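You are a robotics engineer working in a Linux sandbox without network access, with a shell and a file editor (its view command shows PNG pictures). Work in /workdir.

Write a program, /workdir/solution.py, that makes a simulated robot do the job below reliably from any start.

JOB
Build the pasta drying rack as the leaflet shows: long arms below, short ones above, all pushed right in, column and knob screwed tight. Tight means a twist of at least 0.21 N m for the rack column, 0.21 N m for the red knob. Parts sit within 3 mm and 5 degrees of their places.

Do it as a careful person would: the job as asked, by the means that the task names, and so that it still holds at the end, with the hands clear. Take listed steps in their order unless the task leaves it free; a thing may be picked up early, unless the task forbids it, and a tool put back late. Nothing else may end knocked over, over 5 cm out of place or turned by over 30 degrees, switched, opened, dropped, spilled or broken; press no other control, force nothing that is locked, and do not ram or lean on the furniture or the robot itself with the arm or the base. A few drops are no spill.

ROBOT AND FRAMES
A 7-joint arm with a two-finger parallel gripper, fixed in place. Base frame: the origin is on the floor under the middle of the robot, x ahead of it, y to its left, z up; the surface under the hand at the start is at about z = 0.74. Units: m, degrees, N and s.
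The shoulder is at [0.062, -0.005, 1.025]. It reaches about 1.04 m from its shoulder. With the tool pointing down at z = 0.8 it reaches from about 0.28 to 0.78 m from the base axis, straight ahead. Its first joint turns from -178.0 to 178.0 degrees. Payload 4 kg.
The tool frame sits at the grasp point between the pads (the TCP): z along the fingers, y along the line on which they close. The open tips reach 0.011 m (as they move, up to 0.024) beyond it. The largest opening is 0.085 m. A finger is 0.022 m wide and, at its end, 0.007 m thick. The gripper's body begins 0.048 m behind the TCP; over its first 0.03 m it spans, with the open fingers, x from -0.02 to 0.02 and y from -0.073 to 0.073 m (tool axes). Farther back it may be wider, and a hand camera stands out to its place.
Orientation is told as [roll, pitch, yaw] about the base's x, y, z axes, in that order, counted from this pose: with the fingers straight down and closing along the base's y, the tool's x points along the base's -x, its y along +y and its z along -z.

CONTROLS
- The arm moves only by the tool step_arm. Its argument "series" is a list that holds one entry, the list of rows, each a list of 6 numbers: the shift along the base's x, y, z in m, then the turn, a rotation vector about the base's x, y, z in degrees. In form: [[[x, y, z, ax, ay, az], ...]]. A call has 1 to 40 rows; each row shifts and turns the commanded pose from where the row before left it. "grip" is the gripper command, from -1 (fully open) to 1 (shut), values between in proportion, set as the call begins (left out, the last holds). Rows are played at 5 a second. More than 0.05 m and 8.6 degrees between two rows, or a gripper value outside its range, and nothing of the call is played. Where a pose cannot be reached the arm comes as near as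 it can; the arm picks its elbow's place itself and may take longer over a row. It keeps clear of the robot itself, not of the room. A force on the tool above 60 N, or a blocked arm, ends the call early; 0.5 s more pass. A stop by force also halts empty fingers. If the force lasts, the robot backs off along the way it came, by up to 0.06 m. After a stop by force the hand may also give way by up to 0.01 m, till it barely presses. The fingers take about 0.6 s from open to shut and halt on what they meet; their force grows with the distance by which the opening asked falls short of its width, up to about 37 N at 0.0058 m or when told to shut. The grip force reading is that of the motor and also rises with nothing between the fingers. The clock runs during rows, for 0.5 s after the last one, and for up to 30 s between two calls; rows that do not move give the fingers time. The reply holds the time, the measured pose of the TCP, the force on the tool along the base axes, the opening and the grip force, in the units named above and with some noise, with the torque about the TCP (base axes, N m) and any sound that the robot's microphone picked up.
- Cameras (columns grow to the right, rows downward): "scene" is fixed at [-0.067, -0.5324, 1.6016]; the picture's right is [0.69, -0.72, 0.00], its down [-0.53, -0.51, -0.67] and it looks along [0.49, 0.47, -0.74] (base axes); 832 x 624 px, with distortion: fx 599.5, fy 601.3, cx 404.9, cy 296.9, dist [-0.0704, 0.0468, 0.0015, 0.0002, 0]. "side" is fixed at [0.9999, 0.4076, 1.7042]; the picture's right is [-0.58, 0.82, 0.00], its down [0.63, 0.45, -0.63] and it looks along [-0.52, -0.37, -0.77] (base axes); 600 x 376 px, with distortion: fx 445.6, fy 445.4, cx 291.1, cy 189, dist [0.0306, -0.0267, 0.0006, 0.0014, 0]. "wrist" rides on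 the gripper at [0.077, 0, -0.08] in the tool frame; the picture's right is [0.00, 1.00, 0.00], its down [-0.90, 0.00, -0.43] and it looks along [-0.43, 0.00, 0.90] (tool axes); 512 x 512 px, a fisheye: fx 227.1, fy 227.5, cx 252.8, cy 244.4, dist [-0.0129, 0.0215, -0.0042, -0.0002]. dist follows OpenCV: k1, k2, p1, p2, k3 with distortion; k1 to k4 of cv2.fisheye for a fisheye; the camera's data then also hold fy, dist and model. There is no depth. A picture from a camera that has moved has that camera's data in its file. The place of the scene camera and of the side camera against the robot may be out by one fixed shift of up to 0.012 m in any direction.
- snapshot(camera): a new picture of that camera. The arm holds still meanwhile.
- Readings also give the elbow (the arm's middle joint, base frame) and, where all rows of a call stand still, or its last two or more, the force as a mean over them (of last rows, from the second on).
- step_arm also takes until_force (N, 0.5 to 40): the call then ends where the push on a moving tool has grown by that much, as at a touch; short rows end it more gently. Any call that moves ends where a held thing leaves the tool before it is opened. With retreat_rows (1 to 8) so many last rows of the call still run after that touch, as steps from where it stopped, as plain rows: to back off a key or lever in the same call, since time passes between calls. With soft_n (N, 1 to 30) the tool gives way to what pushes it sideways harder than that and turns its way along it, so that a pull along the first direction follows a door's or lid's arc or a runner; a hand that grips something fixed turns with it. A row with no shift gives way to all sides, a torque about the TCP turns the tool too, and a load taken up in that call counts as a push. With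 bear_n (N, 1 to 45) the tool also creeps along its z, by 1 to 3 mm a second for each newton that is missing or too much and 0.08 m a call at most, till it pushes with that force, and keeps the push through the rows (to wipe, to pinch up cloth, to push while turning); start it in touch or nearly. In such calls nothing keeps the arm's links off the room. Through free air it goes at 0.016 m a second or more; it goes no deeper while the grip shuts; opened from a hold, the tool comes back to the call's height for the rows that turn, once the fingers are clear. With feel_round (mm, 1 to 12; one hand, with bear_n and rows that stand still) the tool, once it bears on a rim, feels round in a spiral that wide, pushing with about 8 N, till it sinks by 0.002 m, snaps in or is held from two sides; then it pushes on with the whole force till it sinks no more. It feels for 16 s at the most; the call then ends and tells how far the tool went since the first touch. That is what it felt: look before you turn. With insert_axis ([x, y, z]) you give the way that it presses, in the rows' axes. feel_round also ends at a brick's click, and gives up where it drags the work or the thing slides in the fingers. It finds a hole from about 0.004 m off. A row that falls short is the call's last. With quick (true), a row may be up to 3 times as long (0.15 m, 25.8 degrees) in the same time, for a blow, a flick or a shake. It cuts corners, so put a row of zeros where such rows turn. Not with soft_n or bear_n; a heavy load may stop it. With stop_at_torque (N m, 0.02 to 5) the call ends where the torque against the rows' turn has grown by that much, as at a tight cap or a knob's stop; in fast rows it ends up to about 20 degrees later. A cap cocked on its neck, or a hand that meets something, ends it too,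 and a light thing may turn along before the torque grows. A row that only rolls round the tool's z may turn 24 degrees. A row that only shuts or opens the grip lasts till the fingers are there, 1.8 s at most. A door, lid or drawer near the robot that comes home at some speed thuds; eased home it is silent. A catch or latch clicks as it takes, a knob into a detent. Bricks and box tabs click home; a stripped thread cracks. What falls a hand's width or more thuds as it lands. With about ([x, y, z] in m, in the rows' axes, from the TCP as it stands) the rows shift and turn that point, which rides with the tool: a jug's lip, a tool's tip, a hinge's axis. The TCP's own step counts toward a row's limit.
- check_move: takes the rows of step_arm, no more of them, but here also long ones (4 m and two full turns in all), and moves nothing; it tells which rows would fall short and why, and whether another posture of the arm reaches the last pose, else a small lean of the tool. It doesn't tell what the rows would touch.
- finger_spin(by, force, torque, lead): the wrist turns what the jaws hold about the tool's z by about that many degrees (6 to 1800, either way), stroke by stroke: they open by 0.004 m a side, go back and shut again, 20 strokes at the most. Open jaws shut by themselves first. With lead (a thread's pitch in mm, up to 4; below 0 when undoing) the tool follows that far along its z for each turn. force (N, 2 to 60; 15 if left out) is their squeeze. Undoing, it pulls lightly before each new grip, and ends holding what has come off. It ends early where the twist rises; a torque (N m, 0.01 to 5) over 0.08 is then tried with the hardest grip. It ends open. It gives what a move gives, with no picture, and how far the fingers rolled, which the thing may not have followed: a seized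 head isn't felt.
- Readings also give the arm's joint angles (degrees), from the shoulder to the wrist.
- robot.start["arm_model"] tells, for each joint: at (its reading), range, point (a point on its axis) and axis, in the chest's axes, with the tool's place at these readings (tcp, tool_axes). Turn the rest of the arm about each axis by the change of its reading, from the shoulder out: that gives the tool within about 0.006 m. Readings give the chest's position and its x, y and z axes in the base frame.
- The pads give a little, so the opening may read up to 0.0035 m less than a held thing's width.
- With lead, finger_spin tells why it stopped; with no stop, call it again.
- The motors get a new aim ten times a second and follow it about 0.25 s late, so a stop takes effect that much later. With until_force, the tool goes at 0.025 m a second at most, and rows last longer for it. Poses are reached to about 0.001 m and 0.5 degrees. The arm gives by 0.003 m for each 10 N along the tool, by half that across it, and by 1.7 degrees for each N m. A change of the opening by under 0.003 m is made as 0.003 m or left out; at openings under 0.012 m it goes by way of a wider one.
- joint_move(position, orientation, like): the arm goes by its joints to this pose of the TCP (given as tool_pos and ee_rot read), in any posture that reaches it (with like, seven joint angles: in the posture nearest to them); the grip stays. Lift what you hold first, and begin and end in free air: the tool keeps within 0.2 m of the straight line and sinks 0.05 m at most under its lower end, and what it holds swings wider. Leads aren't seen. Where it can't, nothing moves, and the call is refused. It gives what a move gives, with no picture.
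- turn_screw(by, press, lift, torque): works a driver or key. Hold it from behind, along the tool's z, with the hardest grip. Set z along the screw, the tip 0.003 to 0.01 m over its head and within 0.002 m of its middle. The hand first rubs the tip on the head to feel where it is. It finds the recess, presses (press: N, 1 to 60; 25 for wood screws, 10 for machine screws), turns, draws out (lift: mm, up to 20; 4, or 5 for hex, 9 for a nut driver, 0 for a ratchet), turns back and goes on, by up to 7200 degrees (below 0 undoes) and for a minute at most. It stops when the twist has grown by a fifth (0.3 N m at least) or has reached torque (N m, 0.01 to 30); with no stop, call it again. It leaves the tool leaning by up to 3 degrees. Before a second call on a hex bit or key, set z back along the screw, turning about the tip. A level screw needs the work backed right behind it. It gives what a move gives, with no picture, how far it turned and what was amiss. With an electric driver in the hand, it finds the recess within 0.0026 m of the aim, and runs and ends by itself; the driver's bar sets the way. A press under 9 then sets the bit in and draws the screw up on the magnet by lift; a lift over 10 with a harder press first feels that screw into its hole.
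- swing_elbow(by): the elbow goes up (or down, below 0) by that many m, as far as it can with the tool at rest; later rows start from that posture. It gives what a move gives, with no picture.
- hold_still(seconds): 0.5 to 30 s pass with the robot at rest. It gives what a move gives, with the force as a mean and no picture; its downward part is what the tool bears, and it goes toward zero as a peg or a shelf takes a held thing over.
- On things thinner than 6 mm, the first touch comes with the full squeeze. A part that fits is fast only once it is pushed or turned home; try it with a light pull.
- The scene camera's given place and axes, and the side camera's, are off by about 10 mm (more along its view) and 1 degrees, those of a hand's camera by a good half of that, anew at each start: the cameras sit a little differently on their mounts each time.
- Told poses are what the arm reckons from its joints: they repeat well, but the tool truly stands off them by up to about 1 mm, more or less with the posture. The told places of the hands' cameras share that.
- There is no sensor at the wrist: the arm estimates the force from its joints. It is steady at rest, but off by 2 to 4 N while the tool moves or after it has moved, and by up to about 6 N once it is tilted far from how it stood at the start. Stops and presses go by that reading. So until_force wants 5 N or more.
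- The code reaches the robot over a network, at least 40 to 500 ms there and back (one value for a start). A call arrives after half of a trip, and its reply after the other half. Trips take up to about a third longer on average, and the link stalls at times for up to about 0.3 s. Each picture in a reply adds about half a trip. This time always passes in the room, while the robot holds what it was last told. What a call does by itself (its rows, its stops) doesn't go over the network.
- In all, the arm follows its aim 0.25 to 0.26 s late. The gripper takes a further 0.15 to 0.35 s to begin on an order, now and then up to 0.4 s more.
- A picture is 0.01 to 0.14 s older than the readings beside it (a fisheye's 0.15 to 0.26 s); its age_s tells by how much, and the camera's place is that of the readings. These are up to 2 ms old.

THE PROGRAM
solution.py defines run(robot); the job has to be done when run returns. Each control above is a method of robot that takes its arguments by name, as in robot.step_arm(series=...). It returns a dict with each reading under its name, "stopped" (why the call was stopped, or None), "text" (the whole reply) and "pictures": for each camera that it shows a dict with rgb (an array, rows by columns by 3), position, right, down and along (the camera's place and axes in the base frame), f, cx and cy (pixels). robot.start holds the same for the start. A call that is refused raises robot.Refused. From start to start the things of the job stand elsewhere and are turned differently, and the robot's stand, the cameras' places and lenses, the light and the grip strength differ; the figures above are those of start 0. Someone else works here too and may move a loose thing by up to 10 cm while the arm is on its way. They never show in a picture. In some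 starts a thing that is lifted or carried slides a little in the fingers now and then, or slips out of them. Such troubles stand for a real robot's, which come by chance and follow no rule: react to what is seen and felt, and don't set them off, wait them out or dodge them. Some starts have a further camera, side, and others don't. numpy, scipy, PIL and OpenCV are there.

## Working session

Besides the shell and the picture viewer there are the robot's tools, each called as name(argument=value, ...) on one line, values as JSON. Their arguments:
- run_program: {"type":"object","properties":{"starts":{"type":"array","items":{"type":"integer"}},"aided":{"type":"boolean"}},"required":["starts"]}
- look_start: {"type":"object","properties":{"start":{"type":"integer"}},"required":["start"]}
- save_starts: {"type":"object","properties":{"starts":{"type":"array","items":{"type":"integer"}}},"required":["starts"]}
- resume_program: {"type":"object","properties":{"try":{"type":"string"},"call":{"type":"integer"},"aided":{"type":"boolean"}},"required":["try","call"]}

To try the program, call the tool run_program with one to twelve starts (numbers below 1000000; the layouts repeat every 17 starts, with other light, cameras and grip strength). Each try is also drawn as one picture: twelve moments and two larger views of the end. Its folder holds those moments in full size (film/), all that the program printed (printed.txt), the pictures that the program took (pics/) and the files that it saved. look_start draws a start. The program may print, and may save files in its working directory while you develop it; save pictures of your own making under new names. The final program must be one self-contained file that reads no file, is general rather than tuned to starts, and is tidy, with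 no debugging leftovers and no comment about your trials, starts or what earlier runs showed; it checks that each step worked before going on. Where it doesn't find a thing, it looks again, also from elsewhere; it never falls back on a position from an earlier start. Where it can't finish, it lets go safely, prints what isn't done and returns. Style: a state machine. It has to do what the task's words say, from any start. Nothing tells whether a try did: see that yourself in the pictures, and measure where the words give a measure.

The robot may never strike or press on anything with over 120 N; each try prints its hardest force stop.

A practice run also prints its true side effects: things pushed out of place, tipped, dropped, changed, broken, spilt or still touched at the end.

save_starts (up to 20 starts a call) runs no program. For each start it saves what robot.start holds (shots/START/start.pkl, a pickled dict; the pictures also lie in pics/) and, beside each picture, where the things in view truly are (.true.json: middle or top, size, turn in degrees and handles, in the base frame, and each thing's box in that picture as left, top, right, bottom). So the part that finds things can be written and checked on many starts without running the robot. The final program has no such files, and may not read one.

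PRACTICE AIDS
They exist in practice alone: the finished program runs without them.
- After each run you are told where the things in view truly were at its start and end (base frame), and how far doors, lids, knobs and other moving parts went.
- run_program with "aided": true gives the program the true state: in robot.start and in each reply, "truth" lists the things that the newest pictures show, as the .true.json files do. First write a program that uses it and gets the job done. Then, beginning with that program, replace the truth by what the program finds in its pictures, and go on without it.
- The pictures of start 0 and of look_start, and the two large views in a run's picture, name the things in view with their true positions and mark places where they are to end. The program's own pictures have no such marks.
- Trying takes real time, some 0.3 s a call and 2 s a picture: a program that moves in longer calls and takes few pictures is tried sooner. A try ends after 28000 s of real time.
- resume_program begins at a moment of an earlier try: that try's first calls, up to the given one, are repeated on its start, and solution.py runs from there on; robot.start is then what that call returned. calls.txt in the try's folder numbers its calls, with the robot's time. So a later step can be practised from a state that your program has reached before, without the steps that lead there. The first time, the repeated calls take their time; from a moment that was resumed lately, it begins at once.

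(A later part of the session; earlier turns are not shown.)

```bash
cd /workdir && ls && wc -l src/* dev/* && cat src/10_base.py src/20_hand.py
```

```text
__pycache__
dev
pics
runs
shots
solution.py
src
start0
   149 src/10_base.py
   169 src/20_hand.py
   248 src/30_view.py
   188 src/40_find.py
    57 src/50_grip.py
   495 src/60_job.py
    40 dev/ba0.py
    46 dev/ba1.py
    47 dev/ba2.py
    25 dev/body_arm.py
    48 dev/exp1.py
    36 dev/geo.py
    32 dev/lib0.py
   111 dev/lib1.py
    25 dev/lib_exp.py
     1 dev/mk.sh
    10 dev/mont.py
     3 dev/n.sh
    39 dev/off.py
     3 dev/t.sh
    46 dev/tools.py
    81 dev/tools2.py
    74 dev/vis0.py
  1973 total
from collections import Counter
from itertools import product

import cv2
import numpy as np
from scipy.ndimage import map_coordinates
from scipy.spatial.transform import Rotation

UP = np.array([0.0, 0.0, 1.0])
TOOL_DOWN = np.diag([-1.0, 1.0, -1.0])
CAMERA_AT = np.array([0.0773, 0.0, -0.0799])
CAMERA_AXES = np.array([[0.0, 1.0, 0.0], [-0.9028, 0.0, -0.43], [-0.43, 0.0, 0.9028]]).T
FULL_OPENING = 0.085
TABLE = 0.74
LOW, TALL = 0.04, 0.29


class Trouble(Exception):
    """A step did not work; the state machine decides how to go on."""


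class Dropped(Trouble):
    """The held part has left the fingers."""


# ---------------------------------------------------------------- geometry

def norm(v):
    return float(np.linalg.norm(v))


def unit(v):
    return v / np.maximum(np.linalg.norm(v, axis=-1, keepdims=True), 1e-12)


def flat(v):
    return np.asarray(v, float) * [1.0, 1.0, 0.0]


def at_height(p, z):
    return np.array([p[0], p[1], z])


def wrap(angle, period=360.0):
    return (angle + period / 2) % period - period / 2


def toward(heading):
    return np.array([np.cos(np.radians(heading)), np.sin(np.radians(heading)), 0.0])


def heading_of(v):
    return float(np.degrees(np.arctan2(v[1], v[0])))


def turn(vector):
    """Rotation matrix of a rotation vector in degrees."""
    return Rotation.from_rotvec(vector, degrees=True).as_matrix()


def turn_of(matrix):
    return Rotation.from_matrix(matrix).as_rotvec(degrees=True)


def turn_onto(a, b):
    """The shortest rotation that takes the unit vector a to b."""
    return turn(unit(np.cross(a, b)) * angle_between(a, b))


def angle_between(a, b):
    return float(np.degrees(np.arctan2(norm(np.cross(a, b)), np.dot(a, b))))


def frame_about(axis):
    x = unit(np.cross([0.0, 1.0, 0.0] if abs(axis[2]) > 0.7 else UP, axis))
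    return np.column_stack([x, np.cross(axis, x), axis])


def tool_frame(heading, lean=0.0, roll=0.0):
    """Tool axes with the camera's side toward heading, the fingers leaning that way and rolled about it."""
    return turn(UP * heading) @ turn([roll, 0, 0]) @ turn([0, -lean, 0]) @ np.diag([1.0, -1.0, -1.0])


def tool_heading(rot):
    return heading_of(rot[:, 1]) + 90.0


def tip_reach(opening):
    """How far the finger tips stand beyond the TCP at this opening."""
    return 0.0243 - 0.05715 * (1 - np.sqrt(1 - (opening / 0.1143 - 0.092) ** 2))


def low_corner(rot, opening):
    """From the TCP to the lowest edge of the pads."""
    return rot @ [-0.011 * np.sign(rot[2, 0]), 0.0, tip_reach(opening)]


# ---------------------------------------------------------------- the arm

class Kinematics:
    """The arm's own model, for choosing poses that it reaches with room to spare."""

    def __init__(self, start):
        model, chest = start["arm_model"], np.array(start["chest position"])
        self.zero = np.array(model["at"])
        self.limits = np.array(model["range"])
        self.points = np.array(model["point"]) + chest
        self.axes = unit(np.array(model["axis"]))
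        self.tcp = np.array(model["tcp"]) + chest
        self.tool = np.array(model["tool_axes"]).T
        self.base = flat(self.points[0])

    def bearing(self, p):
        return heading_of(p - self.base)

    def forward(self, q):
        """The pose of the tool and the places of the joints."""
        rot, shift, points = np.eye(3), np.zeros(3), []
        for joint, point in zip(turn(self.axes * (q - self.zero)[:, None]), self.points):
            points.append(rot @ point + shift)
            shift = shift + rot @ (point - joint @ point)
            rot = rot @ joint
        return rot @ self.tcp + shift, rot @ self.tool, np.array(points)

    def posture(self, p, rot):
        """The joint angles for a pose, with the elbow up and the wrist bent down."""
        shoulder, elbow, wrist = self.points[[1, 3, 5]]
        upper, fore = norm(elbow - shoulder), norm(wrist - elbow)
        reach = p - rot[:, 2] * norm(self.tcp - wrist) - at_height(self.base, shoulder[2])
        bend = np.arccos(np.clip((reach @ reach - upper ** 2 - fore ** 2) / (2 * upper * fore), -1, 1))
        lift = np.arctan2(norm(flat(reach)), reach[2]) - np.arctan2(fore * np.sin(bend), upper + fore * np.cos(bend))
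        arm = [heading_of(reach), np.degrees(lift), 0.0, np.degrees(bend)]
        left = self.forward(np.array(arm + [0.0, 0.0, 0.0]))[1].T @ rot
        hand = [np.arctan2(left[1, 2], -left[0, 2]), np.arccos(np.clip(left[2, 2], -1, 1)),
                np.arctan2(left[2, 1], left[2, 0])]
        return np.r_[arm, np.degrees(hand)]

    def leeway(self, q):
        """The degrees that a posture keeps from the joints' ends and from a straight elbow or wrist."""
        ends = min(np.min(q - self.limits[:, 0]), np.min(self.limits[:, 1] - q))
        return min(ends, q[3] - 12, q[5] - 4, 125 - abs(q[4]))

    @staticmethod
    def eased(q, end):
        """A posture near q whose joints are in their easy range, or no farther out of it than those of end."""
        low, high = np.array([[-160, -110, -9, 32, -105, 22, -150], [160, 110, 9, 126, 105, 97, 150]])
        easy = np.clip(q, np.minimum(low, end), np.maximum(high, end))
        easy[1] -= 0.43 * (easy[3] - q[3])
        return easy


class Hand:
    """Moves the tool and keeps track of the pose that it was last told."""

    STILL = [np.zeros(6)]

    def __init__(self, robot):
        self.robot = robot
        self.arm = Kinematics(robot.start)
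        self.room = Room(self.arm.base)
        self.mount = np.zeros(6)
        self.load = self.source = None
        self.note(robot.start)

    @property
    def held(self):
        """The held part in the base frame."""
        return self.load.moved(self.p, self.rot)

    def hold(self, part):
        self.load = part.moved(-self.rot.T @ self.p, self.rot.T)

    def note(self, reply, keep_aim=False):
        self.reply = reply
        self.p = np.array(reply["tool_pos"])
        self.rot = Rotation.from_euler("xyz", reply["ee_rot"], degrees=True).as_matrix() @ TOOL_DOWN
        self.force = np.array(reply.get("mean force", reply["wrist_force"]))
        self.opening = reply["opening"]
        self.joints = np.array(reply["joint angles"])
        if not keep_aim:
            self.aim_p, self.aim_rot = self.p, self.rot
        if self.load and (self.opening < 0.005 or "left the tool" in (reply["stopped"] or "")):
            name, self.load = self.load.shape.name, None
            raise Dropped("the %s slipped out of the fingers" % name)

    def play(self, rows, **options):
        """Plays the rows; True if they all ran."""
        for first in range(0, len(rows), 40):
            part = np.array(rows[first:first + 40], float)
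            reply = self.robot.step_arm(series=[part.tolist()], **options)
            for row in part:
                self.aim_p, self.aim_rot = self.aim_p + row[:3], turn(row[3:]) @ self.aim_rot
            cut = bool(reply["stopped"]) or "out of reach" in reply["text"]
            self.note(reply, keep_aim=not (cut or "bear_n" in options or "soft_n" in options))
            if cut:
                return False
        return True

    def rows(self, poses, step=0.04):
        """Rows from the pose last told through the given poses."""
        rows, (p0, rot0) = [], (self.aim_p, self.aim_rot)
        for p, rot in poses:
            shift, spin = p - p0, turn_of(rot @ rot0.T)
            count = max(1, int(np.ceil(max(norm(shift) / step, norm(spin) / 8.4))))
            rows, p0, rot0 = rows + [np.r_[shift, spin] / count] * count, p, rot
        return rows

    def move(self, p, rot=None, step=0.04, **options):
        """A straight move; True if nothing stopped it."""
        return self.play(self.rows([(p, self.aim_rot if rot is None else rot)], step) + self.STILL * 2, **options)

    def go(self, p, rot=None, step=0.04, within=0.003, point=np.zeros(3)):
        """A straight move through free air that brings a point of the tool to its place."""
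        rot = self.aim_rot if rot is None else rot
        goal = p + rot @ point
        for _ in range(4):
            if not self.move(p, rot, step):
                raise Trouble("a move did not arrive: %s" % (self.reply["stopped"] or "out of reach"))
            miss = goal - self.p - self.rot @ point
            if norm(miss) < within:
                return
            p = p + 0.7 * miss

    def body(self, q):
        """Middles and radii of balls that cover the forearm, the gripper and what it holds."""
        p, rot, joints = self.arm.forward(q)
        half = self.opening / 2 + 0.005
        balls = [(0, half, 0.005, 0.015), (0, -half, 0.005, 0.015), (0, 0.05, -0.05, 0.025), (0, -0.05, -0.05, 0.025),
                 (0, 0, -0.09, 0.042), (0.078, 0, -0.09, 0.022), (0, 0, -0.17, 0.07), (0, 0, -0.26, 0.055)]
        if self.load:
            balls += [(*self.load.at(s), self.load.shape.radius) for s in np.linspace(0, self.load.shape.extent, 6)]
        balls = np.array(balls)
        forearm = joints[5] + np.outer([0.0, 0.3, 0.6, 1.0], joints[3] - joints[5])
        return np.vstack([forearm, balls[:, :3] @ rot.T + p]), np.r_[[0.055] * 4, balls[:, 3]]

    def gaps(self, q, low):
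        middles, radii = self.body(q)
        return self.room.clearance(middles, low) - radii

    def ease(self, poses):
        """How well the arm takes these poses, in degrees of leeway; a lack of clearance counts against it."""
        postures = [self.arm.posture(*pose) for pose in poses]
        leeway = min(self.arm.leeway(q) for q in postures)
        if leeway < -8:
            return leeway - 1000
        lack = max(np.sum(np.maximum(0.025 - self.gaps(q, low=False)[:12], 0)) for q in postures)
        return min(4 * leeway, leeway, 20 + 0.1 * leeway) - 500 * lack - 0.02 * abs(postures[0][6] - self.joints[6])

    def lead_out(self, q, aside, height):
        """Two postures that lead from one: away from the rack by aside, then up to that height over the table."""
        p, rot = self.arm.forward(q)[:2]
        if self.room.rack:
            away = flat(p - self.room.rack[0].base)
            p = p + unit(away - 0.02 * flat(rot[:, 2])) * aside * (norm(away) < 0.35)
        places = p, at_height(p, max(p[2], self.room.table + height))
        return [self.arm.eased(q + wrap(self.arm.posture(place, rot) - q), q) for place in places]

    def route(self, p, rot):
        """Postures that lead to a pose: straight there if that is clear, or else round the rack and over the top."""
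        first, last = self.arm.posture(self.aim_p, self.aim_rot), self.arm.posture(p, rot)
        first, routes = self.joints + wrap(first - self.joints), []
        for height, aside in product((0.0, 0.11, 0.18, 0.25, 0.32, 0.38, 0.44), (0.0, 0.06, 0.12)):
            corners = [first, *self.lead_out(first, aside, height), *self.lead_out(last, aside, height)[::-1], last]
            route = [first] + [a + (b - a) * t for a, b in zip(corners, corners[1:])
                               for t in np.linspace(0, 1, 2 + int(np.abs(b - a).max() / 3))[1:]]
            gaps = np.array([self.gaps(q, low=True) for q in route])
            gone = np.r_[0, np.cumsum(np.abs(np.diff(route, axis=0)).max(1))][:, None]
            near_ends = np.minimum(gaps[0] + 0.001 * gone, gaps[-1] + 0.001 * (gone[-1] - gone)) - 0.004
            wanted = np.minimum(np.minimum(gaps[0], gaps[-1]).clip(0.008, 0.028), near_ends)
            routes.append((min(np.min(gaps - wanted), 0.0), route))
            if routes[-1][0] == 0:
                break
        say("   route", len(routes), mm(max(r[0] for r in routes))) if routes[-1][0] < 0 else None  # DEV
        return max(routes, key=lambda r: r[0])[1]

    def paced(self, route):
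        """The postures of a route that lie one row apart."""
        poses = [self.arm.forward(q)[:2] for q in route]
        rows = np.cumsum([0] + [max(norm(b[0] - a[0]) / 0.044, norm(turn_of(b[1] @ a[1].T)) / 7.8, 1e-6)
                                for a, b in zip(poses, poses[1:])])
        marks = np.linspace(0, rows[-1], 2 + int(rows[-1]))[1:]
        return np.column_stack([np.interp(marks, rows, joint) for joint in np.transpose(route)])

    def travel(self, p, rot):
        """Goes through free air to a pose, clear of the room and with the elbow up."""
        for attempt in range(4):
            route = self.paced(self.route(p, rot))
            if attempt == 2:
                self.swing(route[min(4, len(route) - 1)])
                continue
            poses = [self.arm.forward(q)[:2] for q in route[:-1]] + [(p, rot)]
            arrived = self.play(self.rows(poses, step=0.049) + self.STILL * 2)
            if self.reply["stopped"]:
                raise Trouble("a move was stopped: %s" % self.reply["stopped"])
            if not arrived or abs(self.joints[2]) > min(20, max(self.arm.leeway(route[-1]), 8)):
                self.note(self.robot.swing_elbow(by=0.3))
            if arrived:
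                break
            say("   fell short", attempt, self.joints)  # DEV
        else:
            raise Trouble("the arm finds no way to the pose")
        if norm(self.p - p) > 0.003 or norm(turn_of(self.rot @ rot.T)) > 1.5:
            self.go(p, rot)

    def swing(self, q):
        """Changes to a posture by the joints."""
        p, rot = self.arm.forward(q)[:2]
        angles = Rotation.from_matrix(rot @ TOOL_DOWN).as_euler("xyz", degrees=True)
        try:
            self.note(self.robot.joint_move(position=p.tolist(), orientation=angles.tolist(), like=q.tolist()))
        except self.robot.Refused:
            raise Trouble("the arm finds no way to the pose") from None

    def open_to(self, width):
        self.play(self.STILL, grip=float(np.clip(1 - 2 * width / FULL_OPENING, -1, 1)))

    def look(self):
        return View(self.robot.snapshot(camera="wrist")["pictures"]["wrist"], self)
```

```bash
cd /workdir && cat src/30_view.py src/50_grip.py
```

```text
# ---------------------------------------------------------------- pictures

WARM, RED, LIGHT = np.array([1.0, 0.0, -1.0]), np.array([1.0, -1.5, 0.5]), np.ones(3) / 3


class View:
    """One picture of the wrist camera, with the pose of the tool that took it."""

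    def __init__(self, picture, hand):
        self.rgb = cv2.GaussianBlur(picture["rgb"].astype(np.float32), (0, 0), 0.6)
        self.haze = 0.15 * float(self.rgb[100:300, 100:400].mean())
        self.focal = np.array([picture["f"], picture["fy"]])
        self.middle = np.array([picture["cx"], picture["cy"]])
        self.dist = np.array(picture["dist"], float)
        left, _, right = np.linalg.svd(np.column_stack([picture["right"], picture["down"], picture["along"]]))
        self.told_p, self.told_rot = np.array(picture["position"], float), left @ right
        self.tool_rot = self.told_rot @ CAMERA_AXES.T
        self.tool_p, self.opening = self.told_p - self.tool_rot @ CAMERA_AT, hand.opening
        self.remount(hand.mount)

    def remount(self, mount):
        """Corrects the told pose by a shift (m) and a turn (rad) in the camera's own axes."""
        self.p = self.told_p + self.told_rot @ mount[:3]
        self.rot = self.told_rot @ turn(np.degrees(mount[3:]))

    def project(self, points):
        c = (points - self.p) @ self.rot
        radius = np.maximum(np.hypot(c[..., 0], c[..., 1]), 1e-9)
        angle = np.arctan2(radius, c[..., 2])
        bent = angle * np.polyval(np.r_[self.dist[3::-1], 1.0], angle ** 2)
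        return c[..., :2] * (bent / radius)[..., None] * self.focal + self.middle

    def rays(self, pixels):
        plane = (pixels - self.middle) / self.focal
        bent = np.maximum(np.linalg.norm(plane, axis=-1, keepdims=True), 1e-9)
        angle = bent
        for _ in range(6):
            angle = bent / np.polyval(np.r_[self.dist[3::-1], 1.0], angle ** 2)
        return np.concatenate([plane * np.sin(angle) / bent, np.cos(angle)], -1) @ self.rot.T

    def colours(self, pixels):
        where = [pixels[..., 1], pixels[..., 0]]
        return np.stack([map_coordinates(self.rgb[..., k], where, order=1, mode="nearest") for k in range(3)], -1)

    def tone(self, colours, blend):
        """A blend of the channels, on a scale on which their differences hardly depend on the exposure."""
        return np.log((colours + self.haze) / (272 - colours)) @ blend

    def sees(self, points, margin=0.002):
        """Which points lie in the picture, away from the outline of the gripper."""
        eye = (self.p - self.tool_p) @ self.tool_rot
        rays = (points - self.tool_p) @ self.tool_rot - eye + 1e-9
        tip, half = tip_reach(self.opening), self.opening / 2
        boxes = [(0.017, -0.075, 0.075, -0.15, -0.052),
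                 (0.011, half, half + 0.010, tip - 0.04, tip),
                 (0.014, half, half + 0.020, tip - 0.05, tip - 0.018),
                 (0.020, min(half, 0.01), half + 0.035, -0.06, tip - 0.04)]
        free = np.linalg.norm(self.project(points) - self.middle, axis=-1) < 240
        for x, y0, y1, z0, z1 in boxes:
            for side in (1, -1):
                a = (np.array([-x - margin, side * (y0 - margin), z0]) - eye) / rays
                b = (np.array([x + margin, side * (y1 + margin), z1 + margin]) - eye) / rays
                enter, leave = np.minimum(a, b).max(-1), np.maximum(a, b).min(-1)
                free &= ~((enter < leave) & (leave > 0) & (enter < 1.5))
        return free

    def edges(self, points, tangents, normals, reach, blend):
        """Looks across an outline for the edge where the tone falls outward.

        Gives the edge's pixels, the outline's normals in the picture and the edge's strength.
        """
        pixels = self.project(points)
        along = unit(self.project(points + 1e-4 * tangents) - pixels)
        across = along[:, ::-1] * [1, -1]
        across *= np.sign(((self.project(points + 1e-4 * normals) - pixels) * across).sum(1))[:, None]
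        steps = np.arange(-reach - 3, reach + 3.01, 0.5)
        line = pixels[:, None] + steps[None, :, None] * across[:, None]
        profile = np.mean([self.colours(line + k * along[:, None]) for k in (-1, 0, 1)], 0)
        tone = self.tone(profile, blend)
        fall = (tone[:, 4:-8] - tone[:, 8:-4]) * np.exp(-0.5 * (steps[6:-6] / (1.2 * reach)) ** 2)
        each, best = np.arange(len(points)), fall.argmax(1) + 6
        glow = profile ** 1.6
        contrast = glow[each, best - 4] - glow[each, best + 4]
        near = (glow[each[:, None], best[:, None] + np.arange(-6, 7)] * contrast[:, None]).sum(2)
        slope = near[:, :-2] - near[:, 2:]
        peak = slope[:, 1:-1].argmax(1) + 1
        a, b, c = slope[each, peak - 1], slope[each, peak], slope[each, peak + 1]
        offset = steps[best] + 0.5 * (peak - 5 + np.clip(0.5 * (a - c) / np.minimum(a - 2 * b + c, -1e-6), -1, 1))
        return pixels + offset[:, None] * across, across, fall.max(1)


# ---------------------------------------------------------------- the parts

class Shape:
    """A turned part, in mm: its profile (height, radius), the tone that sets it off, and how high its axis lies."""

    def __init__(self, name, profile, blend=WARM, count=1, lies=None, bore=None, rod=0):
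        self.name, self.blend, self.count, self.lies = name, blend, count, lies and lies / 1000
        self.z, self.r = np.array(profile, float).T / 1000
        self.length, self.radius = self.z[-1], self.r.max()
        self.bore, self.extent = bore and bore / 1000, self.length + rod / 1000

    def outline(self, eye):
        """Points, tangents and outward normals of the silhouette that an eye sees, in the part's axes."""
        z, r = np.r_[0.0, self.z, self.length], np.r_[0.0, self.r, 0.0]
        faces = unit(np.column_stack([np.diff(z), -np.diff(r)]))
        distance, bearing = np.hypot(eye[0], eye[1]) + 1e-9, np.arctan2(eye[1], eye[0])
        pieces = []
        for j in range(1, len(z) - 1):
            if faces[j - 1, 0] * faces[j, 1] > faces[j - 1, 1] * faces[j, 0]:
                spokes = ring(int(np.clip(4200 * r[j], 32, 160)))
                facing = [faces[k, 0] * (spokes @ eye - r[j]) + faces[k, 1] * (eye[2] - z[j]) > 0 for k in (j - 1, j)]
                spokes = spokes[facing[0] != facing[1]]
                out = faces[j - 1] + faces[j]
                pieces.append((spokes * r[j] + UP * z[j], np.cross(UP, spokes), spokes * out[0] + UP * out[1]))
            count = int(np.hypot(z[j + 1] - z[j], r[j + 1] - r[j]) / 0.0015)
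            cosine = (r[j] - faces[j, 1] * (eye[2] - z[j]) / max(faces[j, 0], 1e-9)) / distance
            if count and abs(cosine) < 1:
                for side in (1, -1):
                    spoke = toward(np.degrees(bearing + side * np.arccos(cosine)))
                    a, b = spoke * r[j] + UP * z[j], spoke * r[j + 1] + UP * z[j + 1]
                    pieces.append((a + (np.arange(count)[:, None] + 0.5) / count * (b - a),
                                   np.tile(unit(b - a), (count, 1)),
                                   np.tile(spoke * faces[j, 0] + UP * faces[j, 1], (count, 1))))
        points, tangents, normals = (np.vstack(x) for x in zip(*pieces))
        shown = ~self.holds(points[:, None] + unit(eye - points)[:, None] * np.geomspace(0.002, 0.2, 24)[:, None],
                            -0.0003).any(1)
        return points[shown], tangents[shown], normals[shown]

    def holds(self, points, margin):
        radius = np.interp(points[..., 2], self.z, self.r, left=-1, right=-1)
        return np.hypot(points[..., 0], points[..., 1]) < radius + margin


def ring(count):
    angles = np.linspace(0, 2 * np.pi, count, endpoint=False)
    return np.column_stack([np.cos(angles), np.sin(angles), 0 * angles])


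def bevelled(radius, length, bevel):
    return [(0, radius - bevel), (bevel, radius), (length - bevel, radius), (length, radius - bevel)]


FOOT = Shape("marble foot", [(0, 89), (1, 90), (25.5, 90), (27, 88.5)], WARM + 0.3 * LIGHT)
COLLAR = Shape("collar", [(0, 27), (10.5, 27), (16, 19.2), (18, 13)], WARM - 0.5 * LIGHT, bore=4.2)
COLUMN = Shape("column", [(0, 14), (1, 15), (22, 15), (29, 13.6), (92, 13.6), (98, 14.8), (105, 14.8)],
               lies=15, rod=95)
LARGE_HUB = Shape("large hub", bevelled(29, 24, 1), WARM - 0.5 * LIGHT, bore=5.05)
SLEEVE = Shape("spacer sleeve", bevelled(13.45, 36, 0.5), bore=5.05)
SMALL_HUB = Shape("small hub", bevelled(24, 24, 1), WARM - 0.5 * LIGHT, bore=5.05)
KNOB = Shape("red knob", [(0, 10), (4.5, 10), (4.6, 12.5), (9, 16), (21, 16), (27, 13.2)], RED)
LONG_ARM = Shape("long arm", bevelled(6, 165, 1.2), count=6, lies=18)
SHORT_ARM = Shape("short arm", bevelled(6, 115, 1.2), count=4, lies=18)
SHAPES = [FOOT, COLLAR, COLUMN, LARGE_HUB, LONG_ARM, SLEEVE, SMALL_HUB, SHORT_ARM, KNOB]


class Part:
    """A shape at a place: the middle of its base, and its axis."""

    def __init__(self, shape, base, axis=UP):
        self.shape, self.base, self.axis = shape, np.array(base, float), unit(np.array(axis, float))
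        self.support = 0.0

    def at(self, length):
        return self.base + self.axis * length

    @property
    def centre(self):
        return self.at(self.shape.length / 2)

    @property
    def top(self):
        return self.at(self.shape.length)

    def moved(self, shift, rot=np.eye(3)):
        return Part(self.shape, rot @ self.base + shift, rot @ self.axis)

    def distance(self, points):
        """How far points lie from the part, as seen from above."""
        run = flat(self.axis) * self.shape.extent
        share = np.clip(flat(points - self.base) @ run / (run @ run + 1e-12), 0, 1)
        return np.linalg.norm(flat(points - self.base) - share[..., None] * run, axis=-1) - self.shape.radius

    def gap(self, points):
        """How far points lie from the cylinder that encloses the part."""
        along = (points - self.base) @ self.axis
        aside = np.linalg.norm(points - self.base - along[..., None] * self.axis, axis=-1)
        return np.maximum(aside - self.shape.radius, np.maximum(-along, along - self.shape.extent))

    def hides(self, view, points):
        axes = frame_about(self.axis)
        ray = points[:, None] + (view.p - points)[:, None] * np.linspace(0.0, 0.95, 100)[:, None]
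        return self.shape.holds((ray - self.base) @ axes, 0.002).any(1)

    def sightings(self, view, reach, before=()):
        """Outline points, how their pixels answer to a shift, their misses (px) and whether an edge was there."""
        axes, shape = frame_about(self.axis), self.shape
        eye = (view.p - self.base) @ axes
        outlines = [shape.outline(eye) + (shape.blend,)]
        if shape.bore and reach < 6 and eye[2] - shape.length > 0.5 * np.hypot(eye[0], eye[1]):
            spokes = ring(32)
            outlines.append((spokes * shape.bore + UP * shape.length, np.cross(UP, spokes), spokes, -LIGHT))
        found = []
        for points, tangents, normals, blend in outlines:
            points = points @ axes.T + self.base
            shown = view.sees(points)
            for other in before:
                shown &= ~other.hides(view, points)
            points = points[shown]
            edge, across, strength = view.edges(points, tangents[shown] @ axes.T, normals[shown] @ axes.T,
                                                reach, blend)
            pixels = view.project(points)
            slopes = [((view.project(points + 1e-5 * e) - pixels) * across).sum(1) / 1e-5 for e in np.eye(3)]
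            found.append((points, np.column_stack(slopes), ((edge - pixels) * across).sum(1), strength > 0.08))
        return [np.concatenate(x) for x in zip(*found)]


def robust_solve(jacobian, misses, prior, pull, scale):
    """Least squares that pays little heed to stray edges; the rows of prior hold the step near pull."""
    step = np.zeros(jacobian.shape[1])
    for width in (4.0, 2.0, 1.4, 1.0, 1.0, 1.0):
        weight = 1.0 / (1 + ((misses - jacobian @ step) / (width * scale)) ** 2) ** 2 / (3 * scale) ** 2
        step = np.linalg.solve(jacobian.T @ (jacobian * weight[:, None]) + prior.T @ prior,
                               jacobian.T @ (misses * weight) + prior.T @ prior @ pull)
    return step


def fit(views, guess, slack=(0.02, 0.02, 1e-5), sway=(0.001, 0.001, 0.001), axes=np.eye(3), reach=10, before=()):
    """Lays a part's outline onto the edges of the pictures.

    slack (m) and sway (degrees) tell how far it may shift along and turn about the given axes.
    Its support is then the share of the outline that lies on an edge.
    """
    prior = np.kron(np.eye(2), axes.T) / np.r_[slack, np.radians(sway)][:, None]
    part, gone = guess, np.zeros(6)
    for span in [r for r in (24, 16, 10, 10, 6, 4, 3, 2, 2) if r <= reach]:
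        points, slopes, misses, seen = (np.concatenate(x) for x in zip(*(part.sightings(v, span, before)
                                                                         for v in views)))
        if seen.sum() < 12:
            return part.moved(0.0)
        jacobian = np.hstack([slopes, np.cross(points - part.centre, slopes)])
        step = robust_solve(jacobian[seen], misses[seen], prior, -gone, max(0.5, span / 4))
        rot = turn(np.degrees(step[3:]))
        part, gone = part.moved(part.centre - rot @ part.centre + step[:3], rot), gone + step
        part.support = float(np.mean(seen * np.exp(-0.5 * ((misses - jacobian @ step) / 0.8) ** 2)))
    return part


# ---------------------------------------------------------------- grips

class Grip:
    """A way to take a part: the tool's heading (for a lying part, against its axis), lean and roll.

    A lying part is taken at the given length from its base, where it has the given width.
    """

    def __init__(self, heading, lean, roll=0.0, length=None, width=None):
        self.heading, self.lean, self.roll, self.length, self.width = heading, lean, roll, length, width

    def span(self, part):
        return self.width or 2 * part.shape.radius

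    def opening(self, part):
        return min(self.span(part) + (0.010 if self.span(part) < 0.02 else 0.020), FULL_OPENING)

    def pose(self, part, table):
        if self.length is None:
            rot = tool_frame(self.heading, self.lean)
            return part.base + UP * 0.004 - low_corner(rot, self.span(part)), rot
        rot = tool_frame(heading_of(part.axis) + self.heading, self.lean, self.roll)
        hang = 0.011 * abs(rot[2, 0]) + (self.opening(part) / 2 + 0.007) * abs(rot[2, 1])
        depth = min((part.base[2] - table - 0.003 - hang) / -rot[2, 2], 0.007)
        return part.at(self.length) + rot[:, 2] * (depth - tip_reach(self.span(part))), rot

    def hover(self, part, table):
        p, rot = self.pose(part, table)
        return p + UP * 0.04, rot

    def fingers(self, part, table):
        """The outer corners of the open fingers."""
        p, rot = self.pose(part, table)
        half, tip = self.opening(part) / 2, tip_reach(self.opening(part))
        steps = ((0.011, 0.008, 0.0), (0.014, 0.018, 0.02), (0.02, 0.033, 0.042))
        return p + np.array([(a * x, b * (half + y), tip - z) for x, y, z in steps
                             for a, b in product((-1, 0, 1), (-1, 1))]) @ rot.T


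ERECTING_GRIPS = [Grip(180, lean, roll, 0.06, 0.0275) for lean in (45, 32) for roll in (0, -12, 12)]
ROD_GRIPS = [Grip(heading, lean, roll, 0.122, 0.0095) for heading in (0, 180) for lean in (0, 20, 40)
             for roll in (0, -15, 15, -30, 30)]


def standing_grips(shape):
    """Grips from all sides; they lean far enough for the rod to pass the palm."""
    leans = (40, 50) if shape in (LARGE_HUB, SLEEVE) else (30, 45, 10, -15)
    return [Grip(heading, lean) for lean in leans for heading in range(0, 360, 10)]


def arm_grips(shape):
    """Grips with the camera toward either end; that end goes into the hub."""
    ahead = 0.1 if shape is LONG_ARM else 0.063
    return [Grip(heading, lean, roll, ahead if heading else shape.length - ahead)
            for heading in (0, 180) for lean in (20, 8) for roll in (0, -12, 12, -22, 22)]
```

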